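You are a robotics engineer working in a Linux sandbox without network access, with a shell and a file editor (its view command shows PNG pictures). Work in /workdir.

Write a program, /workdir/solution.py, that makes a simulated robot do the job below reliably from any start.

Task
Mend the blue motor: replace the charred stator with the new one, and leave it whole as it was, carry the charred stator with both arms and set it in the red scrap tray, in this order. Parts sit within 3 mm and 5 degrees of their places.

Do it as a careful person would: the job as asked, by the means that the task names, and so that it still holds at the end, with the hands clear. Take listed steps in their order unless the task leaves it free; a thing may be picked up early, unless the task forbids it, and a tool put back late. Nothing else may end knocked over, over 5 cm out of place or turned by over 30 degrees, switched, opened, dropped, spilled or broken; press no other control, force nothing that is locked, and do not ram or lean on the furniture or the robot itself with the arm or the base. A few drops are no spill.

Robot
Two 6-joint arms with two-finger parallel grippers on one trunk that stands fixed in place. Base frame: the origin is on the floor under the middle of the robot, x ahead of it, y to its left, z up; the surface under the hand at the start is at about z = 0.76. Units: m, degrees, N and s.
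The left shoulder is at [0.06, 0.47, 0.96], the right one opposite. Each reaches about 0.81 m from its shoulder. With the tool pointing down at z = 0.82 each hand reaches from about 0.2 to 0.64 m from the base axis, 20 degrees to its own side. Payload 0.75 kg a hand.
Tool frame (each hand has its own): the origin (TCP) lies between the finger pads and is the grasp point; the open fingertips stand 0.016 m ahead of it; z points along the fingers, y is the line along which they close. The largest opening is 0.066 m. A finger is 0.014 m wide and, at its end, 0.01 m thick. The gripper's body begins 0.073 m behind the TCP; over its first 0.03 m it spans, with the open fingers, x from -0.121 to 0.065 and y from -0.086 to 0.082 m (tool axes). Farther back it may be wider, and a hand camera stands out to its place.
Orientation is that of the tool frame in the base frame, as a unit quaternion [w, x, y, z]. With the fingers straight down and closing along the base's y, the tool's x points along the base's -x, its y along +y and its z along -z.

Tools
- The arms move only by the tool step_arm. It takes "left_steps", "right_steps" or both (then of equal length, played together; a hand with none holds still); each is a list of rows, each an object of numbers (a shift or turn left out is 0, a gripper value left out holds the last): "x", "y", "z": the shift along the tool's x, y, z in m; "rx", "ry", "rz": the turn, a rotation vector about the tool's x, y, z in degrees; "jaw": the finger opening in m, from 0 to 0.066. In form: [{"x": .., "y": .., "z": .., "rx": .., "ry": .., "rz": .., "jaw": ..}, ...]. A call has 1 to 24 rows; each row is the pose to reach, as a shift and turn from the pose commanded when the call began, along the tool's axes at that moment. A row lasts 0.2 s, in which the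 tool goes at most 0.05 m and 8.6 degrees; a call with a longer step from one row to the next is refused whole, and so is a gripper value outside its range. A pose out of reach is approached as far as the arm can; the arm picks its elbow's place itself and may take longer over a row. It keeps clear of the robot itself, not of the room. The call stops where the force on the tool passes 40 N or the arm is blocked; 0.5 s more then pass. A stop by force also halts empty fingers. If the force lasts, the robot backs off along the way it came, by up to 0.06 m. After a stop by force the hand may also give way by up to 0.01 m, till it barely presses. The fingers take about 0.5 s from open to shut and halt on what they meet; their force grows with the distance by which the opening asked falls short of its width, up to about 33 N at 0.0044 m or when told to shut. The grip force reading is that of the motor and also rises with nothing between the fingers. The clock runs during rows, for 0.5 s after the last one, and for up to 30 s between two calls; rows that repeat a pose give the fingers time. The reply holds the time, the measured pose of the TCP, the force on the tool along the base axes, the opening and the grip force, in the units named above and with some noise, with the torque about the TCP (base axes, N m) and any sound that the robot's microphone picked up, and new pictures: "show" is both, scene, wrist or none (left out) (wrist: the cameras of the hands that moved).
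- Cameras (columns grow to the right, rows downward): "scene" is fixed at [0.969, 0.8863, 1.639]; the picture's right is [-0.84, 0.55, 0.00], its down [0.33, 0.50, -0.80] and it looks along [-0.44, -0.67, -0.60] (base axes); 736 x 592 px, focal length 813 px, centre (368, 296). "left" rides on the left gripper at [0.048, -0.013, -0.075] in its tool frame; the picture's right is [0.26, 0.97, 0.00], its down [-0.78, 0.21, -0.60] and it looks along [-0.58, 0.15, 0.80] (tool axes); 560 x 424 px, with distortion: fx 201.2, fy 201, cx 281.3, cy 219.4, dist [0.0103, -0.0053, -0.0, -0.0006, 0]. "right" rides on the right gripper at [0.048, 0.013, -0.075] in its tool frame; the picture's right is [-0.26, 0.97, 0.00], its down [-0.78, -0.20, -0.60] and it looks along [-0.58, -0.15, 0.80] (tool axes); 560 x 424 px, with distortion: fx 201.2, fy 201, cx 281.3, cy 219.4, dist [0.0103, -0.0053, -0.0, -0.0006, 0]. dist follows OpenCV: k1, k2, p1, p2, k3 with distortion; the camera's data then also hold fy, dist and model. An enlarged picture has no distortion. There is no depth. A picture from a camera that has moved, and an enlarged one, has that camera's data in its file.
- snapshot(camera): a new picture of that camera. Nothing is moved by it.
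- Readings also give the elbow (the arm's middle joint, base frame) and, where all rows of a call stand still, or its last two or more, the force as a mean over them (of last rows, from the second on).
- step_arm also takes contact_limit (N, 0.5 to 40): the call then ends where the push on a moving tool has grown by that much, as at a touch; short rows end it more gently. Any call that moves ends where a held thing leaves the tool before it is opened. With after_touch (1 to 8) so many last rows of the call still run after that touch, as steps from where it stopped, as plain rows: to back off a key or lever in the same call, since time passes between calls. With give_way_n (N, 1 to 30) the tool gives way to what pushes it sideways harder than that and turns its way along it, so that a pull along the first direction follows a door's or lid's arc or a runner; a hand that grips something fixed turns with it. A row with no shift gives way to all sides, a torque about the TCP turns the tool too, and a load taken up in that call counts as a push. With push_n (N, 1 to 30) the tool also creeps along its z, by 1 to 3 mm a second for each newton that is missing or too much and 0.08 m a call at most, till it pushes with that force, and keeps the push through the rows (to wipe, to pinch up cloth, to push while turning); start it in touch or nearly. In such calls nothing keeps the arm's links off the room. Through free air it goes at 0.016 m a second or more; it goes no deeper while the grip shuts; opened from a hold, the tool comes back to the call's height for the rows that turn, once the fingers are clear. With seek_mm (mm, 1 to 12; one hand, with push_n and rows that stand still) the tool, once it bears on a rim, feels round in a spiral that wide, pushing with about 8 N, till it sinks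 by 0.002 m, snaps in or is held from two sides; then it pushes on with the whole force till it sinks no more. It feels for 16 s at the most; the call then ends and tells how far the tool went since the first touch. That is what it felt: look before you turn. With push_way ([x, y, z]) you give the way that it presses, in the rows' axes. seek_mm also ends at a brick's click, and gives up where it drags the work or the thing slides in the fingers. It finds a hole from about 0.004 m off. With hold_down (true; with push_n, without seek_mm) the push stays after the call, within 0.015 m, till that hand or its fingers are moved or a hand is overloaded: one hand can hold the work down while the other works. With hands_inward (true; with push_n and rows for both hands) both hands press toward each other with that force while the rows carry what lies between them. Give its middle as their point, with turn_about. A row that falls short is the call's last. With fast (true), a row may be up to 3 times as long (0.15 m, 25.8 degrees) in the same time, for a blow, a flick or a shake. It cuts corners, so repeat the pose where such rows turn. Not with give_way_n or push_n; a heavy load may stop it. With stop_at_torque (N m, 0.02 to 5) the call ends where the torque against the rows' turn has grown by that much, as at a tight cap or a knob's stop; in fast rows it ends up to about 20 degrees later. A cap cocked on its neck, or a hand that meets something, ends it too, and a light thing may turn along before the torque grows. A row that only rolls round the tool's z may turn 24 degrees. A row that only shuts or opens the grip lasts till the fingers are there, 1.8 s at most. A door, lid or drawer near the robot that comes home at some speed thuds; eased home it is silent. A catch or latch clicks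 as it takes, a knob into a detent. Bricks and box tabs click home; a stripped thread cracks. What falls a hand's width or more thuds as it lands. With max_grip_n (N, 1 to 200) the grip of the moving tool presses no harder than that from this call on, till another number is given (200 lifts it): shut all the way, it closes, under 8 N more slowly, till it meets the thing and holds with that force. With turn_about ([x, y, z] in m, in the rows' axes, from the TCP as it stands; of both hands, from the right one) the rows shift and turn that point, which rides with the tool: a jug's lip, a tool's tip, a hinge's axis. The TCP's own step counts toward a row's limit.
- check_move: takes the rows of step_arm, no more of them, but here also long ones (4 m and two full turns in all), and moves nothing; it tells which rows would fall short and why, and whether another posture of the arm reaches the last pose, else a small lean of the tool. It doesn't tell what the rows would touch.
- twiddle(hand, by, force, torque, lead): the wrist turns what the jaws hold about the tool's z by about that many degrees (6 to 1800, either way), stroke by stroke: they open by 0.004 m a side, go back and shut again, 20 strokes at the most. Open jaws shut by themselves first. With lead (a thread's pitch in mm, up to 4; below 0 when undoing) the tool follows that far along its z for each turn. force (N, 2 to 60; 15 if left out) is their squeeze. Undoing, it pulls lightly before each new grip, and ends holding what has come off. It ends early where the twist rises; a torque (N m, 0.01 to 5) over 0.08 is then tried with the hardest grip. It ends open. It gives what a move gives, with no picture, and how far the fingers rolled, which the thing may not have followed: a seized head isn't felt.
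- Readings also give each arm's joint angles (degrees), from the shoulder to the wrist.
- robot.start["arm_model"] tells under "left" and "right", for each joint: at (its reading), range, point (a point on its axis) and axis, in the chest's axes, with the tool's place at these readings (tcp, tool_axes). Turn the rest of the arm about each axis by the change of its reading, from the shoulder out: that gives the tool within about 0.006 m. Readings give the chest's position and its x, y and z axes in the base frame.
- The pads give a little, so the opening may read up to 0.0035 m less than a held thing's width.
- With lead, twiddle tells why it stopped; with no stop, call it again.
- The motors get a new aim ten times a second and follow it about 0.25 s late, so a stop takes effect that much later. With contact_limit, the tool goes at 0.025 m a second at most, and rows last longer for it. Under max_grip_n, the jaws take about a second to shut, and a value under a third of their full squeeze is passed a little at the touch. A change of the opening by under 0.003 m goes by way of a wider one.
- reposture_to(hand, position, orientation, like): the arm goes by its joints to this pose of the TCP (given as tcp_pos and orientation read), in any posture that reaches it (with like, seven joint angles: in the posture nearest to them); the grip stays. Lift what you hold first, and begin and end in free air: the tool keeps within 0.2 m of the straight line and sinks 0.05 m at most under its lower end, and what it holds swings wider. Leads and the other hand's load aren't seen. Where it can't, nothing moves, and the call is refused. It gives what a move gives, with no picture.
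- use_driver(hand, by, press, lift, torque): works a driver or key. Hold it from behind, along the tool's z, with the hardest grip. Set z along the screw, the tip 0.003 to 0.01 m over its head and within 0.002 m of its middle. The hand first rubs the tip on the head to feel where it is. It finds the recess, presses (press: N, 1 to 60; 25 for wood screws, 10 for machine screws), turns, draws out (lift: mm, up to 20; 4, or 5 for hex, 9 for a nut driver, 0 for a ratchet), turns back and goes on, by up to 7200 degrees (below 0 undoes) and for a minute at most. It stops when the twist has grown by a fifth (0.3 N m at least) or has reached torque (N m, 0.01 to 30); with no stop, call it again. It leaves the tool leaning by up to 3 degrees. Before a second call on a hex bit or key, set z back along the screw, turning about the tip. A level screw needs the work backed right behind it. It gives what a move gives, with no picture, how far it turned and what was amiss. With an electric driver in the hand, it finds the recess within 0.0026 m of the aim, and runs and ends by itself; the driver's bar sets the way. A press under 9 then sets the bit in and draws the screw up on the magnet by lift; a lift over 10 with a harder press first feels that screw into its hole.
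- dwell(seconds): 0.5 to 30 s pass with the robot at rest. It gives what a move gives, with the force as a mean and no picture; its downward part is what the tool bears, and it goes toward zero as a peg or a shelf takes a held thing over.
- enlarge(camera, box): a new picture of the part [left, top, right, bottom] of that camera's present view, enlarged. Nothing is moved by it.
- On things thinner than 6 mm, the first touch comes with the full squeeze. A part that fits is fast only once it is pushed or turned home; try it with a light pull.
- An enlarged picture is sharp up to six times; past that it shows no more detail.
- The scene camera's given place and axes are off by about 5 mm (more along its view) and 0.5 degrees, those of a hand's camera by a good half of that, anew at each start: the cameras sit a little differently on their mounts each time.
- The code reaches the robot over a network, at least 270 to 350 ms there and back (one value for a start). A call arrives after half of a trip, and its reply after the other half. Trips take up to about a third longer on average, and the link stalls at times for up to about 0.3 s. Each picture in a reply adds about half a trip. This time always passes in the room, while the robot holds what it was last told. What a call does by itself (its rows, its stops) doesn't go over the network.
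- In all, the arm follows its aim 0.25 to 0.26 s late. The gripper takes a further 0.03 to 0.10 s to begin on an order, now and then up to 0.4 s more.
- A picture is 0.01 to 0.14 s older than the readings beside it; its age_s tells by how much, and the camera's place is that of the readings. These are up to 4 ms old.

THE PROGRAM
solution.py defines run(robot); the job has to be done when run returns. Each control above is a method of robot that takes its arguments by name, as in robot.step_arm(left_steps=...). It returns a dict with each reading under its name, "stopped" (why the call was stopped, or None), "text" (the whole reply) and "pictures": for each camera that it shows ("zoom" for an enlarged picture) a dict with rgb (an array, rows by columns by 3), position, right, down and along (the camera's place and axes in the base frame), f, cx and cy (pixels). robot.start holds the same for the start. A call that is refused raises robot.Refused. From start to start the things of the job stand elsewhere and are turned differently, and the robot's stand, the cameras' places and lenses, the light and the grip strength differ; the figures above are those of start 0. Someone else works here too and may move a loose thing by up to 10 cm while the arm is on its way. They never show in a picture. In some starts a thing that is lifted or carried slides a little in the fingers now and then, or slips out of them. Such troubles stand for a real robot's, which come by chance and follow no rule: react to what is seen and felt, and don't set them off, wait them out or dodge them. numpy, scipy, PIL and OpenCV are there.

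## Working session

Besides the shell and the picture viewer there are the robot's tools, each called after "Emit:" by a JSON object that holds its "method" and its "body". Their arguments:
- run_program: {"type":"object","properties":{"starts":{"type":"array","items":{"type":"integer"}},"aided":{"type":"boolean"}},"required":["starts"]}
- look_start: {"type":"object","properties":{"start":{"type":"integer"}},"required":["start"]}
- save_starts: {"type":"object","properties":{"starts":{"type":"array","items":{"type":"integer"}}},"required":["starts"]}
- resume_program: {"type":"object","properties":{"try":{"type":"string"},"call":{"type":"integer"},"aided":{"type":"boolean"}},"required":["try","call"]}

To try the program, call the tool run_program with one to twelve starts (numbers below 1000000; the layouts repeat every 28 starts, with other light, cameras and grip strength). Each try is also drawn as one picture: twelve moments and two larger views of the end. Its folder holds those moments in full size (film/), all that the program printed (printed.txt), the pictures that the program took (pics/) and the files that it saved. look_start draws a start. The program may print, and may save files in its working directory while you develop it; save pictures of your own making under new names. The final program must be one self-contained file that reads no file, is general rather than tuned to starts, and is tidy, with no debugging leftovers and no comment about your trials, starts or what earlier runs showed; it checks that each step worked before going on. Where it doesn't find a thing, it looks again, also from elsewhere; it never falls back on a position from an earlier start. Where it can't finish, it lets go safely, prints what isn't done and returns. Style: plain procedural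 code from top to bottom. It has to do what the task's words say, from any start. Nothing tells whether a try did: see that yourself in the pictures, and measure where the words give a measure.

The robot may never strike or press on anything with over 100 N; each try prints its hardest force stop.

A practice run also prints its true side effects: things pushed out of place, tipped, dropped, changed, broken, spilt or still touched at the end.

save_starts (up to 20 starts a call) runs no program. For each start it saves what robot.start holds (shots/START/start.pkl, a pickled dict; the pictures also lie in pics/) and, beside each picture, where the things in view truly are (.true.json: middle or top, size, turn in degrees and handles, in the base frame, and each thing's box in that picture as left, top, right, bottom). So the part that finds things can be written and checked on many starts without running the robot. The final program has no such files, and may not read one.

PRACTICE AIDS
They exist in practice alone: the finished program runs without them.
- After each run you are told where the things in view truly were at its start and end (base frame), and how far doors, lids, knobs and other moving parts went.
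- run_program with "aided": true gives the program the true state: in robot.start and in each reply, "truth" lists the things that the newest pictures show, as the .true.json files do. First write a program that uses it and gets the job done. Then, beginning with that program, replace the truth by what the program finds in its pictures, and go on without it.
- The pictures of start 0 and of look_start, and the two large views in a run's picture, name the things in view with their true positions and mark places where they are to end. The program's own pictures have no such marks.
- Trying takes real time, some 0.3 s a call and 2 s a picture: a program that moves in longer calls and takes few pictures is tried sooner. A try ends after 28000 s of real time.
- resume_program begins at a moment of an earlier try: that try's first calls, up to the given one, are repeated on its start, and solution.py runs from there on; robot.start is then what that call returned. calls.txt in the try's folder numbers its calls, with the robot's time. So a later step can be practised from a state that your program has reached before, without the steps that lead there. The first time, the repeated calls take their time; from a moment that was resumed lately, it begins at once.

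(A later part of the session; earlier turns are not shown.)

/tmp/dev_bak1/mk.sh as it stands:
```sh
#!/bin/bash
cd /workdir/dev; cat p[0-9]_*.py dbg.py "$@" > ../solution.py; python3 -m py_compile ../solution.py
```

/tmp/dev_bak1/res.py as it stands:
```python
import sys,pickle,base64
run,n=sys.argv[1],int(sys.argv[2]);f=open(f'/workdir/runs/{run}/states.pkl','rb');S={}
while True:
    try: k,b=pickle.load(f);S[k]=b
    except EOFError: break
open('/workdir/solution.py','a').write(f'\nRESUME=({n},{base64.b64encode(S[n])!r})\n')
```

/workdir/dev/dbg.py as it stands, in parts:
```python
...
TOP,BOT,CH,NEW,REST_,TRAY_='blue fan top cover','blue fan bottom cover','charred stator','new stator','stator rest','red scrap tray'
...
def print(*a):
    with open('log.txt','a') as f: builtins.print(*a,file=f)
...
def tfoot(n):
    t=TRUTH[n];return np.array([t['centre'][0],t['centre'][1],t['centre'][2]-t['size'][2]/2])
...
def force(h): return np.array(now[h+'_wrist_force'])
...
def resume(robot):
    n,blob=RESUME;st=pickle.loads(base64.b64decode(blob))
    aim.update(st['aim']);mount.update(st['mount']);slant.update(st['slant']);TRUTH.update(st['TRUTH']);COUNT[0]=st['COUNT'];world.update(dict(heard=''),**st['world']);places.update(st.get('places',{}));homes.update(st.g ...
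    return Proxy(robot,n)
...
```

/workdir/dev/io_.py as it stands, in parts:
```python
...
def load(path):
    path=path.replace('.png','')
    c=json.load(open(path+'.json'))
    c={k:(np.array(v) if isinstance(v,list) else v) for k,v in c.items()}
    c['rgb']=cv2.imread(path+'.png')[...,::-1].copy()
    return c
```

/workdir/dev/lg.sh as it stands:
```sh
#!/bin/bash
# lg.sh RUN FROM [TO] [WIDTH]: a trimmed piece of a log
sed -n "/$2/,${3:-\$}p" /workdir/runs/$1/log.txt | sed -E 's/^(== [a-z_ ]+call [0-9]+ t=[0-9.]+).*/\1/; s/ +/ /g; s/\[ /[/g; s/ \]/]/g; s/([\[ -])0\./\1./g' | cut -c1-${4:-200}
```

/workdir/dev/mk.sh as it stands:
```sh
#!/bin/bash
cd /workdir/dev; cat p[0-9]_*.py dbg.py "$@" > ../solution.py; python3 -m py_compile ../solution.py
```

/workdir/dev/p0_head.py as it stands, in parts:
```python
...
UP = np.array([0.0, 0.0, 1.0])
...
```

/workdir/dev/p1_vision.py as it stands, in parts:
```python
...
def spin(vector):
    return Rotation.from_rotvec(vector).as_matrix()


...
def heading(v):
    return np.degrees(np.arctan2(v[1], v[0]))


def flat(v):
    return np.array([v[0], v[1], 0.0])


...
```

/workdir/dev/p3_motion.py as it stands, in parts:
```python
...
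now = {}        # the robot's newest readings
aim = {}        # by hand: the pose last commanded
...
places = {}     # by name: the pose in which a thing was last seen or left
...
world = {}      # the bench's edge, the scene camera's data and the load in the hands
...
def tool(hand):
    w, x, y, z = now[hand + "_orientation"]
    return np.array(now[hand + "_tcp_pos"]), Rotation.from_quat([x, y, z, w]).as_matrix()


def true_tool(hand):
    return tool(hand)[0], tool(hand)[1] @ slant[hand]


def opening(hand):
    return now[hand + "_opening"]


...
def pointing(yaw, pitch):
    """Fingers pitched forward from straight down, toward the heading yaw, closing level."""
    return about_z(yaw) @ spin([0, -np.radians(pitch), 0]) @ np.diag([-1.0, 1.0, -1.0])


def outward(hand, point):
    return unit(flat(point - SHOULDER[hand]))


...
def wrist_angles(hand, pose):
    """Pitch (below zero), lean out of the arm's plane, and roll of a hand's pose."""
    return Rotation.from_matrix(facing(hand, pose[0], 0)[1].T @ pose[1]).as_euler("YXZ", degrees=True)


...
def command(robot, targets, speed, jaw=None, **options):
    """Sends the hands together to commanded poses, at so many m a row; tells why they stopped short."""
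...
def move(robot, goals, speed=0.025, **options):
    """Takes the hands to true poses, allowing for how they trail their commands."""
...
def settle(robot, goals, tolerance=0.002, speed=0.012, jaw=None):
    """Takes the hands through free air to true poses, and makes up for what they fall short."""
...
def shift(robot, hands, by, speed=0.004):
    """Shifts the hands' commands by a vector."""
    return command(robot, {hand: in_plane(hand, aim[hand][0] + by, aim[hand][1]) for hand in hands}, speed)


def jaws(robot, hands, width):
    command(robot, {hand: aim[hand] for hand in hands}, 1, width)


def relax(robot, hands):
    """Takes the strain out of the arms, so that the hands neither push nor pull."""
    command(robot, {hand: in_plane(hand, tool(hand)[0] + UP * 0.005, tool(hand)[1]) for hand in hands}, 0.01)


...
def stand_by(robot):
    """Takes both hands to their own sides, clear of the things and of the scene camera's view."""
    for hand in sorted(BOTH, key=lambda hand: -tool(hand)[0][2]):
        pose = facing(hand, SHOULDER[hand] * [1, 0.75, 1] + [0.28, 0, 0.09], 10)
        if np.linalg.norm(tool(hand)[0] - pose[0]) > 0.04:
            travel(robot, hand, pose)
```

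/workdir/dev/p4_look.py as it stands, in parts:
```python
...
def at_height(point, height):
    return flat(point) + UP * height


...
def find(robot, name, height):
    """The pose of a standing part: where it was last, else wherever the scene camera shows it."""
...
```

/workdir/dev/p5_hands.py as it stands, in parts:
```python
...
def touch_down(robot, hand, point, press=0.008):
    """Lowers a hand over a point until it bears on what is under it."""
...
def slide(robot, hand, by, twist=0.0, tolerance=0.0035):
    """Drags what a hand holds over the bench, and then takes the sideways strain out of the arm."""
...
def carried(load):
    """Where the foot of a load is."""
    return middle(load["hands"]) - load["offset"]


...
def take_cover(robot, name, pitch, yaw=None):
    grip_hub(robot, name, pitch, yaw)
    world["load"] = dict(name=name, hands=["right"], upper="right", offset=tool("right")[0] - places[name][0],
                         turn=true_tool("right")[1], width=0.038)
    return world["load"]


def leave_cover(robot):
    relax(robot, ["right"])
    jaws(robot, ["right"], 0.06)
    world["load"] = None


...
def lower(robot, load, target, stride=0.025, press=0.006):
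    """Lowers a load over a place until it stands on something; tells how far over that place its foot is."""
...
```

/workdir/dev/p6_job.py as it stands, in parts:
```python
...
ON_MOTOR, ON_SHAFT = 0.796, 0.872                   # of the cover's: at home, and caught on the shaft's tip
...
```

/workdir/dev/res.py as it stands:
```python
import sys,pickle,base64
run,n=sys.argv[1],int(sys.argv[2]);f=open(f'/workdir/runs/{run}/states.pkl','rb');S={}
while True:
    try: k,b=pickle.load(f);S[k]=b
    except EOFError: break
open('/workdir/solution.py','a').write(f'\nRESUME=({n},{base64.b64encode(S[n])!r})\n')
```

```bash
cd /workdir; for s in 27 5; do dev/lg.sh 034_start$s "== open_motor call" "/heard: pop/" 175 | grep -E "^ g |^hub|^down|^slide" | sed -E 's/ w=[0-9-]+//' | head -42 | cut -c1-170; echo; done | head -64; cat runs/035_start27/log.txt | cut -c1-200; python3 - <<'E'
import json,glob
f=sorted(glob.glob('/workdir/shots/27/**/*scene*.true.json',recursive=True))
for t in json.load(open(f[0])) if f else []: print(t)
E
```

```text
down r t=115.3 p=[.5031 -.2522 .8464] a=[-6 0 0] F=[4 0 2] o=0.0561 lag=[1 2 4]
down r t=116.5 p=[.502 -.2527 .8431] a=[-6 0 0] F=[3 1 10] o=0.056 lag=[0 2 1]
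down r t=117.8 p=[.502 -.2527 .8431] a=[-7 0 0] F=[4 0 16] o=0.0559 lag=[-2 1 -5]
down r t=119.0 p=[.502 -.2525 .8429] a=[-7 0 0] F=[0 -1 20] o=0.0565 lag=[-3 0 -10]
hub r t=121.0 p=[.5025 -.2525 .8436] a=[-7 0 0] F=[-1 -1 20] o=0.0437 lag=[-4 0 -11]
slide r t=130.6 p=[.4614 -.1561 .8443] a=[-7 2 14] F=[-4 -11 4] o=0.0437 lag=[-12 21 4] [.4487 -.1352 .8439]
slide r t=132.5 p=[.4521 -.1422 .8443] a=[-7 2 13] F=[-3 -11 4] o=0.0437 lag=[-12 21 4] [.4487 -.1352 .8439]
slide r t=133.7 p=[.4521 -.142 .8442] a=[-7 2 13] F=[-5 -14 6] o=0.0437 lag=[-14 26 4] [.4487 -.1352 .8439]
slide r t=135.0 p=[.4476 -.1331 .8442] a=[-7 2 14] F=[-2 -12 5] o=0.0437 lag=[-13 23 4] [.4487 -.1352 .8439]
 g 87 [.4391 -.1418 .797] r F[6 7 1] lag[0 0 10] o43.7 T top [.443 -.134 .796] y-93 t0 | bott [.443 -.134 .76] y-93 t0
 g 88 [.4375 -.1426 .7969] r F[5 4 -6] lag[2 1 16] o43.7 T top [.442 -.135 .796] y-93 t0 | bott [.442 -.135 .76] y-93 t0
 g 89 [.4351 -.1444 .7968] r F[5 4 -9] lag[4 3 22] o43.7 T top [.439 -.137 .796] y-93 t0 | bott [.439 -.137 .76] y-93 t0
 g 90 [.4326 -.1466 .7971] r F[3 3 -13] lag[7 5 28] o43.7 T top [.437 -.139 .796] y-93 t0 | bott [.437 -.139 .76] y-93 t0
 g 91 [.4304 -.1484 .7973] r F[2 2 -15] lag[9 7 34] o43.7 T top [.435 -.141 .796] y-93 t0 | bott [.435 -.141 .76] y-93 t0
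 g 92 [.4296 -.1492 .8001] r F[-2 0 -18] lag[10 8 37] o43.7 T top [.434 -.142 .796] y-93 t0 | bott [.434 -.142 .76] y-93 t0
 g 93 [.4297 -.1493 .8037] r F[1 1 -19] lag[9 8 39] o44.0 T top [.434 -.142 .796] y-93 t0 | bott [.434 -.142 .76] y-93 t0
 g 94 [.4299 -.1487 .8044] r F[26 23 -16] lag[9 7 61] o43.9 T top [.434 -.142 .796] y-93 t0 | bott [.434 -.142 .76] y-93 t0
 g 95 [.4297 -.1488 .8044] r F[-3 -2 -3] lag[0 0 0] o43.8 T top [.434 -.142 .796] y-93 t0 | bott [.434 -.142 .76] y-93 t0
 g 96 [.4277 -.1523 .8294] r F[0 -2 -1] lag[0 0 0] o14.5 T top [.428 -.147 .796] y-93 t0 | bott [.428 -.147 .76] y-93 t0
down r t=174.8 p=[.4336 -.1433 .8448] a=[-6 0 0] F=[-1 -2 2] o=0.056 lag=[3 1 3]
down r t=176.1 p=[.4342 -.1434 .8434] a=[-6 0 0] F=[3 3 11] o=0.0561 lag=[0 -1 -1]
down r t=177.3 p=[.4341 -.1437 .8434] a=[-7 0 0] F=[3 3 16] o=0.0557 lag=[-3 -3 -7]
hub r t=179.1 p=[.4341 -.1433 .8443] a=[-7 0 0] F=[4 4 16] o=0.0425 lag=[-3 -3 -8]
slide r t=182.2 p=[.4432 -.1363 .8442] a=[-6 0 0] F=[-13 -11 6] o=0.0425 lag=[8 2 5] [.4506 -.1339 .8445]
slide r t=183.5 p=[.4475 -.1332 .8443] a=[-7 0 -1] F=[-6 -5 3] o=0.0425 lag=[9 1 5] [.4506 -.1339 .8445]
 g 120 [.4374 -.143 .7961] r F[9 8 -2] lag[0 0 11] o42.5 T top [.442 -.137 .796] y-93 t0 | bott [.442 -.137 .76] y-93 t0
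 g 121 [.4353 -.1446 .7959] r F[6 4 -6] lag[2 1 17] o42.5 T top [.44 -.139 .796] y-93 t0 | bott [.44 -.139 .76] y-93 t0
 g 122 [.4328 -.1467 .7962] r F[3 4 -12] lag[4 4 23] o42.0 T top [.437 -.141 .796] y-93 t0 | bott [.437 -.141 .76] y-93 t0
 g 123 [.4304 -.1484 .7964] r F[0 0 -14] lag[7 5 29] o42.0 T top [.435 -.143 .796] y-93 t0 | bott [.435 -.143 .76] y-93 t0
 g 124 [.4288 -.1499 .7978] r F[-1 0 -16] lag[8 7 33] o42.0 T top [.434 -.144 .796] y-93 t0 | bott [.434 -.144 .76] y-93 t0
 g 125 [.4278 -.1511 .7989] r F[2 2 -18] lag[9 8 38] o42.0 T top [.432 -.145 .796] y-93 t0 | bott [.432 -.145 .76] y-93 t0
 g 126 [.4276 -.151 .8019] r F[2 2 -18] lag[9 8 41] o42.0 T top [.432 -.145 .796] y-93 t0 | bott [.432 -.145 .76] y-93 t0
 g 127 [.4274 -.1513 .8025] r F[-5 -4 -5] lag[0 0 0] o42.5 T top [.432 -.145 .796] y-93 t0 | bott [.432 -.145 .76] y-93 t0
 g 128 [.4194 -.1578 .8038] r F[20 16 -27] lag[8 7 52] o42.5 T top [.424 -.152 .796] y-94 t0 | bott [.424 -.152 .76] y-94 t0
 g 129 [.4219 -.1593 .809] r F[1 1 2] lag[0 0 0] o32.4 T top [.423 -.152 .796] y-93 t0 | bott [.423 -.152 .76] y-93 t0
down r t=222.3 p=[.4218 -.1508 .8432] a=[-5 0 0] F=[-1 -1 4] o=0.0556 lag=[2 1 2]
down r t=223.6 p=[.4233 -.1501 .843] a=[-5 0 0] F=[-2 -1 14] o=0.0557 lag=[1 0 -4]
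down r t=224.8 p=[.4239 -.1497 .8429] a=[-6 0 0] F=[-4 -3 23] o=0.0558 lag=[0 -2 -10]
hub r t=226.8 p=[.4259 -.1501 .8438] a=[-6 0 0] F=[-2 -2 23] o=0.0428 lag=[-2 -1 -10]
slide r t=230.5 p=[.4417 -.1374 .8438] a=[-5 0 0] F=[-13 -10 6] o=0.0422 lag=[8 3 5] [.4491 -.1349 .844]
slide r t=231.8 p=[.4447 -.135 .8439] a=[-6 0 -1] F=[-10 -8 7] o=0.0422 lag=[10 2 5] [.4491 -.1349 .844]
slide r t=232.8 p=[.4458 -.1341 .8439] a=[-6 0 0] F=[-12 -10 8] o=0.0422 lag=[12 1 5] [.4491 -.1349 .844]

down r t=103.6 p=[.5216 -.2052 .847] a=[-13 0 0] F=[-3 -1 3] o=0.0561 lag=[2 3 5]
down r t=104.8 p=[.5211 -.2039 .8425] a=[-13 0 0] F=[1 0 3] o=0.0561 lag=[0 1 3]
down r t=106.0 p=[.5211 -.204 .8413] a=[-13 0 0] F=[2 1 13] o=0.0559 lag=[-1 0 -1]
down r t=107.2 p=[.5211 -.2041 .8412] a=[-14 0 0] F=[2 0 16] o=0.0559 lag=[-3 -1 -7]
hub r t=108.9 p=[.5215 -.2041 .8421] a=[-14 0 0] F=[2 1 16] o=0.0439 lag=[-3 -1 -8]
slide r t=114.9 p=[.5036 -.1564 .8421] a=[-13 2 7] F=[-6 -11 3] o=0.0439 lag=[-12 23 5] [.4918 -.1332 .8421]
slide r t=116.8 p=[.4966 -.1409 .8418] a=[-14 2 7] F=[-6 -12 5] o=0.0435 lag=[-13 24 5] [.4918 -.1332 .8421]
slide r t=118.0 p=[.4938 -.1344 .842] a=[-14 2 7] F=[0 -6 4] o=0.0435 lag=[-13 23 5] [.4918 -.1332 .8421]
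 g 81 [.4884 -.1288 .7961] r F[3 3 -2] lag[0 0 11] o43.4 T top [.489 -.128 .796] y-94 t0 | bott [.489 -.128 .76] y-94 t0
 g 82 [.4864 -.1304 .796] r F[7 5 -3] lag[2 1 17] o43.4 T top [.487 -.13 .796] y-95 t0 | bott [.487 -.13 .76] y-95 t0
 g 83 [.484 -.1319 .7961] r F[4 4 -7] lag[5 3 23] o43.3 T top [.485 -.131 .796] y-95 t0 | bott [.485 -.131 .76] y-95 t0
 g 84 [.482 -.1336 .7963] r F[4 2 -11] lag[7 5 29] o43.3 T top [.482 -.133 .796] y-96 t0 | bott [.482 -.133 .76] y-96 t0
 g 85 [.4798 -.1351 .7967] r F[2 2 -14] lag[9 6 34] o42.9 T top [.48 -.135 .796] y-96 t0 | bott [.48 -.135 .76] y-96 t0
 g 86 [.4786 -.1367 .798] r F[4 2 -15] lag[10 8 39] o42.8 T top [.479 -.136 .796] y-98 t0 | bott [.479 -.136 .76] y-98 t0
 g 87 [.4779 -.1374 .8004] r F[4 2 -16] lag[11 8 43] o42.8 T top [.479 -.137 .796] y-99 t0 | bott [.479 -.137 .76] y-99 t0
 g 88 [.4781 -.1374 .8038] r F[4 3 -17] lag[11 8 45] o42.6 T top [.479 -.137 .796] y-100 t0 | bott [.479 -.137 .76] y-100 t0
 g 89 [.4789 -.1369 .8042] r F[-4 -3 -3] lag[0 0 0] o42.4 T top [.48 -.136 .796] y-102 t0 | bott [.48 -.136 .76] y-102 t0
 g 90 [.4714 -.143 .8053] r F[23 19 -21] lag[7 6 51] o42.4 T top [.472 -.142 .796] y-104 t0 | bott [.472 -.142 .76] y-104 t0
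 g 91 [.473 -.1423 .8167] r F[-6 -5 -1] lag[0 0 0] o14.5 T top [.472 -.142 .796] y-104 t0 | bott [.472 -.142 .76] y-104 t0
down r t=157.9 p=[.474 -.1508 .8429] a=[-12 0 0] F=[2 1 3] o=0.0555 lag=[0 2 3]
down r t=159.2 p=[.4747 -.1491 .8414] a=[-13 0 0] F=[1 0 8] o=0.0557 lag=[-1 0 -2]
  g 86 [ 0.4392 -0.1407  0.7968] r F[5 6 8] lag[ 0 -1  4] o43.9 T top  [ 0.443 -0.133  0.796] y-93 t0 | bott [ 0.443 -0.133  0.76 ] y-93 t0
20.7 [-0.76, -0.05, -0.17]
  g 87 [ 0.428  -0.1496  0.7984] r F[  4   3 -19] lag[11  8 43] o43.6 T top  [ 0.432 -0.143  0.796] y-93 t0 | bott [ 0.432 -0.143  0.76 ] y-93 t0
21.0 [0.2, -0.22, 0.05]
  g 88 [ 0.4284 -0.1496  0.8016] r F[  5   5 -19] lag[11  8 45] o43.8 T top  [ 0.431 -0.143  0.796] y-94 t0 | bott [ 0.432 -0.143  0.76 ] y-94 t0
20.0 [0.18, -0.21, 0.07]
  g 89 [ 0.4285 -0.1497  0.8038] r F[  9   7 -21] lag[11  8 49] o43.5 T top  [ 0.431 -0.144  0.796] y-95 t0 | bott [ 0.431 -0.144  0.76 ] y-95 t0
19.7 [0.16, -0.27, 0.05]
time_s
things
```

```bash
cd /workdir; ls runs/034_start5 | grep -v "^v" | head; sed -n 78,82p runs/034_start5/calls.txt | cut -c1-300; head -c 1500 runs/034_start5/printed.txt; grep -rhoE "g=[0-9.]+|grip[a-z_ ]*[=:] ?[0-9.]+" runs/*/log.txt runs/*/printed.txt 2>/dev/null | sort | uniq -c | sort -k1 -n -r | head -20
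```

```text
calls.txt
film
film.png
log.txt
pics
printed.txt
solution.py
states.pkl
78 116.8 s step_arm
79 118.0 s step_arm
80 119.4 s step_arm
81 120.6 s step_arm
82 121.8 s step_arm
    102 g=20
     45 g=0
     15 g=0.0
     13 g=0.1
      8 gripper_force: 0.1
      8 g=33.0
      7 gripper_force: 0.0
      7 g=33.1
      6 g=20.2
      5 g=33.3
      5 g=33
      5 g=19.7
      4 g=32.9
      3 g=32.7
      3 g=25.9
      3 g=21
      3 g=19.9
      3 g=19.6
      3 g=19
      3 g=15.7
```

```bash
cd /workdir; cat > dev/e18.py <<'E'
def run(robot):
    robot=resume(robot);load=world['load'];H='right'
    z0=carried(load)[2]
    def lg(tag):
        p,R=true_tool(H);t=tfoot(TOP)
        print(f"   {tag} {CALLS[0]} dz={(carried(load)[2]-z0)*1000:.1f} a={wrist_angles(H,(p,R)).round(1)} F={force(H).round().astype(int)} lag={((aim[H][0]-p)*1000).round().astype(int)} o={opening(H)*1000:.1f} g={now['right_gripper_force']} T={(t*1000).round().astype(int)}")
    def regrip(pitch=None,lift=0.0):
        nonlocal z0
        relax(robot,[H]);jaws(robot,[H],0.056)
        foot=carried(load);R=true_tool(H)[1]
        if pitch is not None:
            R2=pointing(heading(-R[:,1])+90,pitch)
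            point=at_height(tool(H)[0]+0.011*R[:,2]+0.0034*R[:,0],0.796+0.036)-0.011*R2[:,2]-0.0034*R2[:,0]
            settle(robot,{H:(point+UP*0.006,R2)})
        else: point=tool(H)[0]
        touch_down(robot,H,point,0.003)
        if lift: shift(robot,[H],UP*lift)
        jaws(robot,[H],0);relax(robot,[H])
        load['offset']=tool(H)[0]-at_height(foot,0.796);load['turn']=true_tool(H)[1];z0=0.796;lg('regrip')
    def trial(name,step):
        print('TRIAL',name);world['heard']='';seat=carried(load)
        for k in range(16):
            step(k,seat);lg(name)
            if 'pop' in world['heard'] or carried(load)[2]>z0+0.0035 or now['stopped']: break
        if 'pop' in world['heard']:
            print('RESULT',name,'pop')
            lower(robot,load,at_height(carried(load),0.796),0.016,0.016)
            if 'snap' not in world['heard']: print('NO SNAP');return False
        else: print('RESULT',name,'slip')
        return True
    def plain(k,seat): shift(robot,[H],UP*(0.012 if k==0 else 0.004))
    def closed(k,seat):
        d=0.012 if k==0 else 0.004
        move(robot,{H:(tool(H)[0]+UP*d+flat(seat-carried(load))+0.35*d*outward(H,seat),load['turn'])},0.003)
    def rock(axis,amount):
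        def f(k,seat):
            if k<3: return shift(robot,[H],UP*0.007)
            R=aim[H][1];sign=(1 if k%2 else -1)*(1 if k==3 else 2)
            command(robot,{H:(aim[H][0]+UP*0.0015,spin(R[:,axis]*np.radians(amount*sign))@R)},0.004)
        return f
    for name,step,pitch in (('closed',closed,None),('plain',plain,None),('rockx',rock(0,4),None),('closed',closed,None),('rocky',rock(1,4),None),('closed25',closed,25),('plain25',plain,25),('closed40',closed,40),('closed0',closed,0)):
        if CALLS[0]>86: regrip(pitch)
        if not trial(name,step): break
    jaws(robot,['left'],0);print('left',now['left_gripper_force'])
E
dev/mk.sh e18.py; python3 dev/res.py 034_start27 86
```

```text
(no output)
```

Emit:
{"method": "resume_program", "body": {"try": "034_start27", "call": 86, "aided": true}}

```text
start 27: the program ran to its end; ended at 318 s after 134 calls; force stops 0; side effects: none; picture: runs/036_start27/film.png
truly, at the start (base frame, m): blue fan bottom cover middle [0.497, -0.254, 0.778], turned -94.0 degrees; new stator middle [0.463, -0.056, 0.853], turned -88.0 degrees; blue fan top cover middle [0.497, -0.254, 0.818], turned -94.0 degrees; charred stator middle [0.497, -0.254, 0.837], turned -94.0 degrees; scrap top [0.53, 0.188, 0.764], turned -102.0 degrees; stator rest middle [0.463, -0.056, 0.775], turned -88.0 degrees; red scrap tray middle [0.53, 0.188, 0.777], turned -102.0 degrees; tare key middle [0.704, -0.242, 0.781], slid to -0.0 (shut 0.0, open 0.002); grey fan top cover middle [0.758, -0.478, 0.833], turned 130.0 degrees; grey fan stator middle [0.758, -0.478, 0.853], turned 130.0 degrees; grey fan bottom cover middle [0.758, -0.478, 0.794], turned 130.0 degrees
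truly, at the end (base frame, m): blue fan bottom cover middle [0.404, -0.176, 0.778], turned -99.0 degrees; new stator middle [0.555, 0.001, 0.853], turned -79.0 degrees; blue fan top cover middle [0.404, -0.176, 0.818], turned -99.0 degrees; charred stator middle [0.403, -0.176, 0.837], turned -84.0 degrees; scrap top [0.531, 0.295, 0.764], turned -101.0 degrees; stator rest middle [0.554, 0.001, 0.775], turned -85.0 degrees; tare key middle [0.704, -0.242, 0.781], slid to -0.0 (shut 0.0, open 0.002); red scrap tray middle [0.531, 0.295, 0.777], turned -101.0 degrees; wire brush middle [0.685, 0.07, 0.78], turned 87.0 degrees; paint brush middle [0.75, 0.03, 0.768], turned 98.0 degrees; wire scale middle [0.794, -0.275, 0.777], turned 70.0 degrees; fan canopy middle [0.835, -0.167, 0.785], turned 90.0 degrees
truly, parts that move: tare key slides from 0 (shut) to 2 (open) mm: -0 at the start, -0 to -0 on the way, -0 at the end
```

```bash
cd /workdir; grep -vE "^  g |^down" runs/036_start27/log.txt | sed -E 's/ +/ /g; s/\[ /[/g; s/ \]/]/g' | awk '{a[NR]=$0} END{for(i=1;i<=NR;i++){ if(a[i] ~ /TRIAL|RESULT|TEXT|regrip|left|STOP|NO/ || a[i+1] ~ /RESULT|TEXT/ || a[i+2] ~ /RESULT|TEXT/|| a[i+3] ~ /RESULT|TEXT/) print a[i]}}' | cut -c1-140
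```

```text
TRIAL closed
 closed 98 dz=3.5 a=[-6.8 2.4 14.3] F=[14 13 -22] lag=[11 9 57] o=43.9 g=20.7 T=[444 -133 796]
 closed 99 dz=3.5 a=[-6.9 2.2 14.5] F=[19 16 -22] lag=[11 9 61] o=43.7 g=20.6 T=[444 -133 796]
 closed 100 dz=3.9 a=[-6.9 2. 14.6] F=[14 12 -26] lag=[12 10 64] o=43.8 g=21.1 T=[444 -133 796]
RESULT closed slip
 regrip 107 dz=0.0 a=[-7.1 1.9 14.8] F=[-2 -2 -2] lag=[1 0 5] o=44.1 g=21.2 T=[444 -133 796]
TRIAL plain
 plain 111 dz=1.2 a=[-3.8 2. 15.2] F=[-3 -3 -13] lag=[8 7 27] o=44.1 g=20.9 T=[436 -140 796]
 plain 112 dz=3.0 a=[-3.4 1.9 15.3] F=[-1 -2 -12] lag=[8 7 30] o=44.0 g=20.9 T=[436 -140 796]
 plain 113 dz=5.8 a=[-3.6 2. 14.9] F=[3 2 -13] lag=[7 6 31] o=42.1 g=17.8 T=[435 -140 796]
RESULT plain slip
 regrip 120 dz=0.0 a=[-4.2 1.9 14.7] F=[0 2 2] lag=[0 0 5] o=41.2 g=20.7 T=[435 -140 796]
TRIAL rockx
 rockx 123 dz=1.8 a=[-1.7 1.9 15.1] F=[-1 -1 -12] lag=[6 5 24] o=40.6 g=19.4 T=[428 -147 796]
 STOP 185.3 stopped in row 1 (right hand): the held thing left the tool; the commanded pose is now the measured one
 rockx 124 dz=13.2 a=[-1.5 5.3 15.2] F=[-2 -4 -2] lag=[0 0 0] o=10.9 g=21.2 T=[418 -151 797]
RESULT rockx slip
 regrip 130 dz=0.0 a=[-1.9 5.5 15.] F=[0 0 -3] lag=[1 0 5] o=10.7 g=21.0 T=[418 -151 796]
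TRIAL closed
 closed 140 dz=1.4 a=[-1.3 5.7 15.1] F=[15 11 -24] lag=[8 11 52] o=10.5 g=21.4 T=[419 -152 796]
 closed 141 dz=3.2 a=[-1.4 5.5 15.5] F=[15 12 -27] lag=[11 10 54] o=10.5 g=21.0 T=[418 -151 797]
 closed 142 dz=3.5 a=[-1.6 5.5 15.2] F=[11 9 -30] lag=[14 7 57] o=10.5 g=21.1 T=[418 -150 797]
RESULT closed slip
 regrip 151 dz=0.0 a=[-2.9 5.1 14.4] F=[3 2 0] lag=[0 0 5] o=11.2 g=21.0 T=[416 -151 797]
TRIAL rocky
 rocky 153 dz=0.6 a=[-1.3 5.2 15.4] F=[-2 -1 -16] lag=[5 3 18] o=11.2 g=21.6 T=[412 -153 797]
 rocky 154 dz=1.1 a=[-0.2 5.1 14.9] F=[-3 -2 -20] lag=[8 5 25] o=11.1 g=21.2 T=[410 -156 798]
 rocky 155 dz=8.4 a=[2.9 4.1 14.5] F=[-10 -9 -20] lag=[8 4 19] o=10.3 g=21.3 T=[412 -157 806]
RESULT rocky slip
 regrip 163 dz=0.0 a=[-26. 5.9 12.] F=[3 3 -5] lag=[1 0 5] o=14.8 g=20.9 T=[406 -164 796]
TRIAL closed25
 closed25 172 dz=2.7 a=[-26.3 0.9 1.4] F=[9 8 -27] lag=[13 9 46] o=14.2 g=21.8 T=[411 -171 796]
 closed25 173 dz=3.2 a=[-26.2 0.9 1.6] F=[10 5 -29] lag=[12 11 50] o=14.4 g=20.6 T=[411 -171 796]
 closed25 174 dz=4.1 a=[-25.9 0.9 1.7] F=[12 8 -31] lag=[12 13 53] o=14.2 g=20.9 T=[411 -171 796]
RESULT closed25 slip
 regrip 184 dz=0.0 a=[-26.2 0.6 0.8] F=[3 2 -1] lag=[1 1 5] o=14.8 g=21.3 T=[411 -171 796]
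TRIAL plain25
 plain25 189 dz=1.0 a=[-22.6 0.6 0.5] F=[6 4 -22] lag=[11 7 32] o=14.3 g=21.6 T=[405 -174 796]
 plain25 190 dz=3.1 a=[-22.2 0.6 0.6] F=[4 3 -21] lag=[12 7 34] o=13.7 g=21.5 T=[405 -175 796]
 plain25 191 dz=5.0 a=[-21.9 0.6 0.7] F=[6 4 -23] lag=[12 7 36] o=14.3 g=21.4 T=[405 -175 796]
RESULT plain25 slip
 regrip 200 dz=0.0 a=[-42.1 0.6 0.] F=[6 4 -8] lag=[1 0 5] o=14.7 g=20.5 T=[403 -175 796]
TRIAL closed40
 closed40 207 dz=3.2 a=[-41.7 0.7 0.3] F=[4 3 -26] lag=[15 9 38] o=14.4 g=20.1 T=[403 -175 796]
 closed40 208 dz=3.3 a=[-41.7 0.6 0.1] F=[5 3 -30] lag=[16 10 42] o=14.5 g=21.0 T=[403 -175 796]
 closed40 209 dz=3.5 a=[-41.6 0.7 0.3] F=[4 2 -32] lag=[17 11 46] o=14.5 g=20.6 T=[403 -176 796]
RESULT closed40 slip
 regrip 218 dz=0.0 a=[-0.8 -0.1 0.4] F=[-1 -1 -3] lag=[2 0 5] o=0.1 g=16.1 T=[404 -176 796]
TRIAL closed0
 closed0 219 dz=7.6 a=[-0.1 -0.1 0.4] F=[-1 -2 -3] lag=[5 1 9] o=0.1 g=15.8 T=[404 -176 796]
RESULT closed0 slip
left 14.9
```

```bash
cd /workdir; grep -vE "^  g " runs/036_start27/log.txt | sed -E 's/ +/ /g; s/\[ /[/g; s/ \]/]/g' | head -40 | cut -c1-140; python3 - <<'E'
import pickle,glob
s=pickle.load(open('/workdir/shots/27/start.pkl','rb')) if glob.glob('/workdir/shots/27/start.pkl') else None
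print(s['arm_model']['right'] if s else None)
E
```

```text
TRIAL closed
 closed 87 dz=0.5 a=[-6.2 1.4 13.8] F=[-6 -6 -8] lag=[6 5 16] o=43.9 g=20.6 T=[441 -136 796]
 closed 88 dz=0.6 a=[-5.9 2.2 14.6] F=[-12 -10 -6] lag=[10 7 20] o=43.9 g=21.0 T=[441 -135 796]
 closed 89 dz=1.1 a=[-6.3 2.1 14.7] F=[-8 -7 -10] lag=[11 8 23] o=43.9 g=20.7 T=[443 -133 796]
 closed 90 dz=1.4 a=[-7.2 2.2 14.5] F=[0 -1 -10] lag=[10 8 27] o=43.9 g=20.5 T=[446 -132 796]
 closed 91 dz=1.5 a=[-7.2 2.2 14.5] F=[-1 -1 -15] lag=[9 7 31] o=43.9 g=20.8 T=[446 -131 796]
 closed 92 dz=1.6 a=[-7.2 2.2 14.5] F=[4 3 -16] lag=[8 6 35] o=43.9 g=21.1 T=[446 -131 796]
 closed 93 dz=1.8 a=[-6.9 2.2 15.] F=[5 4 -18] lag=[8 6 38] o=43.9 g=20.9 T=[445 -132 796]
 closed 94 dz=2.3 a=[-6.6 2.2 15.1] F=[7 7 -20] lag=[9 7 42] o=43.9 g=20.8 T=[444 -133 796]
 closed 95 dz=2.8 a=[-6.6 1.8 15.] F=[8 7 -20] lag=[10 7 45] o=43.9 g=21.5 T=[444 -133 796]
 closed 96 dz=3.0 a=[-6.7 1.8 14.8] F=[18 16 -19] lag=[10 8 49] o=43.9 g=21.1 T=[444 -133 796]
 closed 97 dz=3.2 a=[-6.7 2.2 14.4] F=[15 14 -21] lag=[10 9 53] o=43.9 g=20.9 T=[444 -133 796]
 closed 98 dz=3.5 a=[-6.8 2.4 14.3] F=[14 13 -22] lag=[11 9 57] o=43.9 g=20.7 T=[444 -133 796]
 closed 99 dz=3.5 a=[-6.9 2.2 14.5] F=[19 16 -22] lag=[11 9 61] o=43.7 g=20.6 T=[444 -133 796]
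 closed 100 dz=3.9 a=[-6.9 2. 14.6] F=[14 12 -26] lag=[12 10 64] o=43.8 g=21.1 T=[444 -133 796]
RESULT closed slip
down r t=157.0 p=[0.4471 -0.1326 0.8445] a=[-7 2 15] F=[1 1 3] o=0.0559 lag=[1 1 3] w=56
down r t=158.2 p=[0.4469 -0.1332 0.8432] a=[-7 2 15] F=[-4 -5 12] o=0.0558 lag=[2 2 -2] w=56
down r t=159.5 p=[0.4478 -0.1325 0.8432] a=[-7 2 15] F=[-8 -6 18] o=0.0562 lag=[2 2 -8] w=56
 regrip 107 dz=0.0 a=[-7.1 1.9 14.8] F=[-2 -2 -2] lag=[1 0 5] o=44.1 g=21.2 T=[444 -133 796]
TRIAL plain
 plain 108 dz=-0.2 a=[-5.7 2. 15.2] F=[0 0 -7] lag=[4 3 17] o=43.8 g=21.0 T=[441 -136 796]
 plain 109 dz=0.2 a=[-4.7 1.8 15.2] F=[-2 -2 -10] lag=[6 5 20] o=43.8 g=21.1 T=[439 -137 796]
 plain 110 dz=0.0 a=[-4.3 1.9 15.2] F=[-2 -2 -14] lag=[7 6 25] o=43.8 g=20.9 T=[438 -139 796]
 plain 111 dz=1.2 a=[-3.8 2. 15.2] F=[-3 -3 -13] lag=[8 7 27] o=44.1 g=20.9 T=[436 -140 796]
 plain 112 dz=3.0 a=[-3.4 1.9 15.3] F=[-1 -2 -12] lag=[8 7 30] o=44.0 g=20.9 T=[436 -140 796]
 plain 113 dz=5.8 a=[-3.6 2. 14.9] F=[3 2 -13] lag=[7 6 31] o=42.1 g=17.8 T=[435 -140 796]
RESULT plain slip
down r t=174.5 p=[0.4414 -0.1377 0.8472] a=[-3 2 15] F=[1 1 3] o=0.0559 lag=[1 0 2] w=61
down r t=175.7 p=[0.4422 -0.1368 0.8434] a=[-3 2 15] F=[0 -1 7] o=0.0559 lag=[0 -1 -1] w=60
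down r t=177.0 p=[0.4426 -0.1363 0.843] a=[-4 2 15] F=[0 -1 16] o=0.0559 lag=[-1 -2 -6] w=60
 regrip 120 dz=0.0 a=[-4.2 1.9 14.7] F=[0 2 2] lag=[0 0 5] o=41.2 g=20.7 T=[435 -140 796]
TRIAL rockx
 rockx 121 dz=-0.2 a=[-3.4 1.9 15.] F=[0 0 -4] lag=[2 1 12] o=41.3 g=21.0 T=[433 -142 796]
 rockx 122 dz=0.5 a=[-2.1 1.8 15.] F=[-3 -2 -10] lag=[5 4 18] o=41.0 g=20.9 T=[429 -145 796]
 rockx 123 dz=1.8 a=[-1.7 1.9 15.1] F=[-1 -1 -12] lag=[6 5 24] o=40.6 g=19.4 T=[428 -147 796]
 STOP 185.3 stopped in row 1 (right hand): the held thing left the tool; the commanded pose is now the measured one
 rockx 124 dz=13.2 a=[-1.5 5.3 15.2] F=[-2 -4 -2] lag=[0 0 0] o=10.9 g=21.2 T=[418 -151 797]
RESULT rockx slip
down r t=190.1 p=[0.4415 -0.141 0.856] a=[-1 5 15] F=[-2 -2 0] o=0.0559 lag=[2 -1 0] w=65
{'at': [17.07, 4.84, 0.0, 82.23, 0.07, 93.82, 16.94], 'range': [[-175.0, 175.0], [-104.0, 70.0], [0.0, 0.0], [2.0, 178.0], [-175.0, 175.0], [-105.0, 126.0], [-175.0, 175.0]], 'point': [[0.06, -0.47, -0.048], [0.06, -0.47, 0.0], [0.06, -0.47, 0.0], [0.1409, -0.4451, 0.2939], [0.3319, -0.3865, 0.3041], [0.4273, -0.3572, 0.3092], [0.4257, -0.3575, 0.2045]], 'axis': [[0.0, 0.0, 1.0], [-0.2936, 0.9559, 0.0], [0.0, 0.0, 0.0], [-0.2936, 0.9559, 0.0], [0.9547, 0.2932, 0.0511], [-0.2936, 0.9559, 0.0012], [-0.0152, -0.0034, -0.9999]], 'slides': [False, False, False, False, False, False, False], 'tcp': [0.4244, -0.3579, 0.1095], 'tool_axes': [[-0.9999, -0.0016, 0.0144], [-0.0016, 1.0, -0.0033], [-0.0144, -0.0034, -0.9999]]}
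```

```bash
cd /workdir; cat > dev/e18.py <<'E'
def run(robot):
    robot=resume(robot);H='right';load=world['load']
    def lg(tag):
        p,R=true_tool(H);t=tfoot(TOP)
        print(f"   {tag} {CALLS[0]} dz={(carried(load)[2]-0.796)*1000:.1f} a={wrist_angles(H,(p,R)).round(1)} F={force(H).round().astype(int)} lag={((aim[H][0]-p)*1000).round().astype(int)} o={opening(H)*1000:.1f} g={now['right_gripper_force']} T={(t*1000).round().astype(int)}")
        with open('joints.pkl','ab') as o: pickle.dump((tag,CALLS[0],aim[H],tool(H),now['right_joint angles'],now['right_wrist_force'],now['right_wrist_torque']),o)
    def regrip(pitch,where):
        nonlocal load
        leave_cover(robot);stand_by(robot);motor=find(robot,'motor',ON_MOTOR)
        load=take_cover(robot,'motor',pitch);relax(robot,[H])
        slide(robot,H,flat(np.array(where+[0])-motor[0]));lg('regrip')
    def trial(name,step):
        print('TRIAL',name);world['heard']='';seat=carried(load)
        for k in range(14):
            step(k,seat);lg(name)
            if 'pop' in world['heard'] or carried(load)[2]>0.796+0.005 or now['stopped']: break
        places['motor']=at_height(carried(load),0.796),places['motor'][1]
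        if 'pop' in world['heard']:
            print('RESULT',name,'pop')
            lower(robot,load,at_height(seat,0.796),0.016,0.016)
            if 'snap' not in world['heard']: print('NO SNAP');return False
        else: print('RESULT',name,'slip')
        return True
    def plain(k,seat): shift(robot,[H],UP*(0.010 if k==0 else 0.004))
    def closed(k,seat):
        d=0.010 if k==0 else 0.004
        move(robot,{H:(tool(H)[0]+UP*d+0.7*flat(seat-carried(load))+0.2*d*outward(H,seat),load['turn'])},0.003)
    for name,step,pitch,where in (('closed',closed,5,[0.44,-0.36]),('plain',plain,5,[0.44,-0.36]),('closed25',closed,25,[0.44,-0.36]),('plain25',plain,25,[0.44,-0.36]),('closed45',closed,45,[0.47,-0.3]),('plain45',plain,45,[0.47,-0.3])):
        regrip(pitch,where);load['turn']=true_tool(H)[1]
        if not trial(name,step): break
E
dev/mk.sh e18.py; python3 dev/res.py 034_start27 86
```

```text
(no output)
```

Emit:
{"method": "resume_program", "body": {"try": "034_start27", "call": 86, "aided": true}}

```text
start 27: the program ran to its end; ended at 320 s after 127 calls; force stops 2, the hardest at 40 N; side effects: mf top is still touched; picture: runs/037_start27/film.png
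truly, at the start (base frame, m): blue fan bottom cover middle [0.497, -0.254, 0.778], turned -94.0 degrees; new stator middle [0.463, -0.056, 0.853], turned -88.0 degrees; blue fan top cover middle [0.497, -0.254, 0.818], turned -94.0 degrees; charred stator middle [0.497, -0.254, 0.837], turned -94.0 degrees; scrap top [0.53, 0.188, 0.764], turned -102.0 degrees; stator rest middle [0.463, -0.056, 0.775], turned -88.0 degrees; red scrap tray middle [0.53, 0.188, 0.777], turned -102.0 degrees; tare key middle [0.704, -0.242, 0.781], slid to -0.0 (shut 0.0, open 0.002); grey fan top cover middle [0.758, -0.478, 0.833], turned 130.0 degrees; grey fan stator middle [0.758, -0.478, 0.853], turned 130.0 degrees; grey fan bottom cover middle [0.758, -0.478, 0.794], turned 130.0 degrees
truly, at the end (base frame, m): blue fan bottom cover middle [0.446, -0.352, 0.778], turned -88.0 degrees; new stator middle [0.555, 0.001, 0.853], turned -79.0 degrees; blue fan top cover middle [0.452, -0.35, 0.828], turned -88.0 degrees; charred stator middle [0.452, -0.35, 0.838], turned -87.0 degrees; scrap top [0.531, 0.295, 0.764], turned -101.0 degrees; tare key middle [0.704, -0.242, 0.781], slid to -0.0 (shut 0.0, open 0.002); grey fan top cover middle [0.758, -0.478, 0.833], turned 130.0 degrees; grey fan bottom cover middle [0.758, -0.478, 0.794], turned 130.0 degrees; red scrap tray middle [0.531, 0.295, 0.777], turned -101.0 degrees; notebook middle [0.79, -0.441, 0.768], turned 50.0 degrees; wire scale middle [0.794, -0.275, 0.777], turned 70.0 degrees; stator rest middle [0.554, 0.001, 0.775], turned -85.0 degrees; steel scale pan middle [0.86, -0.304, 0.816], turned 90.0 degrees; fan canopy middle [0.835, -0.167, 0.785], turned 90.0 degrees
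truly, parts that move: tare key slides from 0 (shut) to 2 (open) mm: -0 at the start, -0 to -0 on the way, -0 at the end
```

```bash
cd /workdir; grep -vE "^  g |^down|^   V|FOUND|^slide" runs/037_start27/log.txt | sed -E 's/ +/ /g; s/\[ /[/g; s/ \]/]/g' | cut -c1-140
```

```text
hub r t=160.4 p=[0.447 -0.1309 0.8436] a=[-6 0 0] F=[-4 -3 18] o=0.0423 lag=[-1 0 -8] w=60
 regrip 114 dz=0.0 a=[-5. -1.5 -23.4] F=[5 0 3] lag=[0 0 5] o=42.3 g=21.5 T=[443 -353 796]
TRIAL closed
 TEXT 182.6 heard: pop
 closed 115 dz=0.5 a=[-4. -1.3 -22.3] F=[0 0 -4] lag=[5 2 15] o=42.3 g=20.9 T=[440 -354 796]
RESULT closed pop
 TEXT 184.0 heard: snap
 STOP 190.0 stopped in row 3 (right hand): the force on the tool passed its limit at 40 N (the readings are from after the stop); the comman
hub r t=219.6 p=[0.4522 -0.3507 0.8434] a=[-6 0 0] F=[-6 -3 24] o=0.043 lag=[-4 0 -12] w=46
 regrip 142 dz=0.3 a=[-6.1 -0.2 -0.3] F=[4 1 -3] lag=[0 0 5] o=43.0 g=20.8 T=[447 -351 796]
TRIAL plain
 plain 143 dz=0.3 a=[-4.7 -0.2 -0.3] F=[6 1 -8] lag=[4 1 15] o=43.0 g=20.9 T=[442 -353 796]
 plain 144 dz=0.5 a=[-3.9 -0.2 -0.3] F=[3 2 -15] lag=[7 2 19] o=42.8 g=20.8 T=[440 -354 796]
 plain 145 dz=0.5 a=[-3.1 -0.2 -0.3] F=[5 2 -17] lag=[10 3 23] o=42.8 g=21.3 T=[437 -355 796]
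 plain 146 dz=1.1 a=[-2.5 -0.1 -0.1] F=[4 -1 -20] lag=[12 3 26] o=42.8 g=21.1 T=[435 -355 796]
 plain 147 dz=2.9 a=[-2. -0.2 0.3] F=[4 1 -20] lag=[13 3 28] o=43.0 g=20.8 T=[433 -355 796]
 plain 148 dz=6.0 a=[-1.8 -0.2 0.4] F=[2 2 -20] lag=[14 4 29] o=43.0 g=20.8 T=[433 -356 796]
RESULT plain slip
hub r t=252.9 p=[0.4358 -0.3571 0.8442] a=[-27 0 1] F=[-5 -1 18] o=0.0423 lag=[-3 -2 -7] w=15
 regrip 169 dz=0.2 a=[-26.7 0.4 1.3] F=[7 2 2] lag=[0 0 5] o=42.5 g=21.3 T=[443 -352 796]
TRIAL closed25
 closed25 170 dz=0.3 a=[-25.6 0.3 0.9] F=[6 2 -11] lag=[6 2 15] o=42.5 g=21.2 T=[439 -353 796]
 closed25 171 dz=0.4 a=[-25.3 0.3 0.9] F=[2 2 -12] lag=[11 3 19] o=42.5 g=21.3 T=[439 -353 796]
 closed25 172 dz=1.2 a=[-25.9 0.2 0.9] F=[4 2 -16] lag=[13 3 22] o=42.2 g=21.3 T=[440 -353 796]
 TEXT 263.6 heard: pop
 closed25 173 dz=3.9 a=[-26.8 0.1 0.8] F=[-3 -1 -9] lag=[13 4 23] o=42.2 g=20.2 T=[443 -353 799]
RESULT closed25 pop
 TEXT 269.4 heard: snap
hub r t=297.4 p=[0.4539 -0.352 0.8441] a=[-27 0 0] F=[-5 -1 23] o=0.0424 lag=[-5 -1 -11] w=15
 regrip 200 dz=0.2 a=[-26.9 -0.2 0.] F=[5 2 -2] lag=[0 0 5] o=42.4 g=21.0 T=[450 -350 796]
TRIAL plain25
 plain25 201 dz=0.2 a=[-25.4 -0.2 -0.1] F=[8 4 -12] lag=[4 1 15] o=42.4 g=21.1 T=[445 -352 796]
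 plain25 202 dz=0.4 a=[-24.9 -0.2 -0.2] F=[11 4 -15] lag=[6 2 19] o=42.4 g=21.0 T=[443 -352 796]
 plain25 203 dz=0.7 a=[-24.1 -0.2 -0.3] F=[11 3 -19] lag=[9 2 22] o=42.4 g=21.1 T=[440 -353 796]
 plain25 204 dz=0.6 a=[-23.2 -0.2 -0.3] F=[9 2 -21] lag=[12 3 26] o=42.4 g=21.7 T=[437 -354 796]
 TEXT 307.2 heard: pop
 plain25 205 dz=12.9 a=[-24.5 -0.2 -0.1] F=[1 1 -9] lag=[10 3 18] o=42.4 g=21.2 T=[440 -354 808]
RESULT plain25 pop
 STOP 315.1 stopped in row 3 (right hand): the force on the tool passed its limit at 40 N (the readings are from after the stop); the comman
NO SNAP
```

```bash
cd /workdir; grep -vE "^down|^   V|FOUND" runs/037_start27/log.txt | sed -E 's/ +/ /g; s/\[ /[/g; s/ \]/]/g' | head -22 | cut -c1-190; python3 - <<'E'
import pickle,numpy as np
from scipy.spatial.transform import Rotation as Ro
np.set_printoptions(precision=2,suppress=True,linewidth=200)
f=open('/workdir/runs/037_start27/joints.pkl','rb')
while True:
    try: tag,c,aim,tool,q,F,T=pickle.load(f)
    except EOFError: break
    print(tag,c,'rotlag(tool)',Ro.from_matrix(tool[1].T@aim[1]).as_rotvec(degrees=True),'F',np.array(F)@tool[1],'T',np.array(T)@tool[1])
E
```

```text
hub r t=160.4 p=[0.447 -0.1309 0.8436] a=[-6 0 0] F=[-4 -3 18] o=0.0423 lag=[-1 0 -8] w=60
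slide r t=175.7 p=[0.4426 -0.3373 0.8438] a=[-5 -2 -24] F=[5 8 3] o=0.0423 lag=[5 -15 5] w=49 [0.447 -0.3526 0.8438]
slide r t=177.1 p=[0.4449 -0.3478 0.8437] a=[-5 -2 -24] F=[6 8 3] o=0.0423 lag=[5 -15 5] w=48 [0.447 -0.3526 0.8438]
slide r t=178.2 p=[0.4449 -0.3479 0.8437] a=[-5 -2 -24] F=[-1 9 2] o=0.0423 lag=[7 -19 5] w=48 [0.447 -0.3526 0.8438]
slide r t=179.5 p=[0.4458 -0.351 0.8437] a=[-5 -2 -24] F=[-2 7 1] o=0.0423 lag=[8 -19 5] w=48 [0.447 -0.3526 0.8438]
 regrip 114 dz=0.0 a=[-5. -1.5 -23.4] F=[5 0 3] lag=[0 0 5] o=42.3 g=21.5 T=[443 -353 796]
TRIAL closed
 TEXT 182.6 heard: pop
 closed 115 dz=0.5 a=[-4. -1.3 -22.3] F=[0 0 -4] lag=[5 2 15] o=42.3 g=20.9 T=[440 -354 796]
RESULT closed pop
 TEXT 184.0 heard: snap
 g 116 [0.4368 -0.3596 0.7959] r F[1 -2 6] lag[6 2 8] o42.3 T top [0.441 -0.354 0.796] y-95 t0 | bott [0.441 -0.354 0.76] y-95 t0
 g 117 [0.4387 -0.3588 0.796] r F[-5 -3 14] lag[5 2 1] o42.3 T top [0.443 -0.353 0.796] y-94 t0 | bott [0.443 -0.353 0.76] y-94 t0
 g 118 [0.4411 -0.3579 0.7958] r F[-9 -4 24] lag[2 2 -6] o42.3 T top [0.445 -0.352 0.796] y-94 t0 | bott [0.445 -0.352 0.76] y-94 t0
 g 119 [0.4414 -0.3579 0.7957] r F[-17 -6 28] lag[0 1 -13] o42.3 T top [0.446 -0.352 0.796] y-94 t0 | bott [0.446 -0.352 0.76] y-94 t0
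 STOP 190.0 stopped in row 3 (right hand): the force on the tool passed its limit at 40 N (the readings are from after the stop); the commanded pose is now the measured one
 g 120 [0.4412 -0.3576 0.796] r F[-1 0 3] lag[0 0 0] o42.3 T top [0.446 -0.352 0.796] y-94 t0 | bott [0.446 -0.352 0.76] y-94 t0
 g 121 [0.4414 -0.3576 0.7959] r F[-2 -1 12] lag[-2 -1 -7] o42.3 T top [0.446 -0.352 0.796] y-94 t0 | bott [0.446 -0.352 0.76] y-94 t0
 g 122 [0.4416 -0.3576 0.7957] r F[-4 -3 24] lag[-5 -1 -14] o42.3 T top [0.446 -0.352 0.796] y-94 t0 | bott [0.446 -0.352 0.76] y-94 t0
 g 123 [0.4419 -0.3576 0.7957] r F[-8 -5 34] lag[-7 -2 -21] o42.3 T top [0.446 -0.352 0.796] y-94 t0 | bott [0.446 -0.352 0.76] y-94 t0
hub r t=219.6 p=[0.4522 -0.3507 0.8434] a=[-6 0 0] F=[-6 -3 24] o=0.043 lag=[-4 0 -12] w=46
 regrip 142 dz=0.3 a=[-6.1 -0.2 -0.3] F=[4 1 -3] lag=[0 0 5] o=43.0 g=20.8 T=[447 -351 796]
regrip 114 rotlag(tool) [ 0.63 -0.9   1.2 ] F [-4.43 -2.96 -3.06] T [-0.73  0.1  -0.18]
closed 115 rotlag(tool) [ 0.81 -1.91  0.07] F [0.23 0.45 3.7 ] T [ 0.12 -0.32 -0.01]
regrip 142 rotlag(tool) [ 0.13 -0.1  -0.02] F [-3.5  -0.16  3.21] T [-0.02 -0.31  0.02]
plain 143 rotlag(tool) [ 0.1  -1.49 -0.03] F [-5.6  -0.56  8.81] T [ 0.04 -0.29  0.02]
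plain 144 rotlag(tool) [ 0.11 -2.3  -0.03] F [-2.25  0.49 15.01] T [ 0.02 -0.3  -0.  ]
plain 145 rotlag(tool) [ 0.11 -3.12 -0.06] F [-4.35 -0.06 17.68] T [-0.02 -0.31  0.04]
plain 146 rotlag(tool) [ 0.08 -3.7  -0.17] F [-2.96 -2.13 19.84] T [-0.04 -0.3   0.04]
plain 147 rotlag(tool) [ 0.13 -4.15 -0.52] F [-3.43 -0.76 19.95] T [-0.03 -0.27  0.07]
plain 148 rotlag(tool) [ 0.15 -4.38 -0.65] F [-1.89  0.85 20.19] T [-0.06 -0.27  0.09]
regrip 169 rotlag(tool) [-0.3  -0.75 -0.68] F [-7.08  0.11  1.92] T [-0.03  0.31  0.15]
closed25 170 rotlag(tool) [-0.16 -1.94 -0.28] F [-0.56  0.73 12.72] T [-0.04 -0.34 -0.04]
closed25 171 rotlag(tool) [ 0.02 -3.34  0.11] F [ 3.64  1.35 12.13] T [ 0.02  0.03 -0.01]
closed25 172 rotlag(tool) [-0.15 -4.15 -0.21] F [ 3.34  0.44 15.85] T [ 0.02  0.25 -0.02]
closed25 173 rotlag(tool) [-0.04 -4.11 -0.24] F [ 6.87 -0.06  6.15] T [-0.01  0.36 -0.07]
regrip 200 rotlag(tool) [-0.07 -0.37 -0.  ] F [-3.78  0.37  4.32] T [ 0.05 -0.23 -0.05]
plain25 201 rotlag(tool) [-0.03 -1.9   0.18] F [-2.63  0.86 15.16] T [ 0.03 -0.38 -0.07]
plain25 202 rotlag(tool) [-0.06 -2.39  0.29] F [-4.03  0.63 18.16] T [ 0.05 -0.31 -0.04]
plain25 203 rotlag(tool) [-0.04 -3.23  0.36] F [-2.49 -0.58 22.22] T [ 0.01 -0.33 -0.01]
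plain25 204 rotlag(tool) [-0.04 -4.05  0.34] F [-0.26 -0.54 23.36] T [ 0.01 -0.33  0.04]
plain25 205 rotlag(tool) [-0.04 -2.74  0.15] F [2.78 0.29 8.96] T [-0.02 -0.25  0.02]
```

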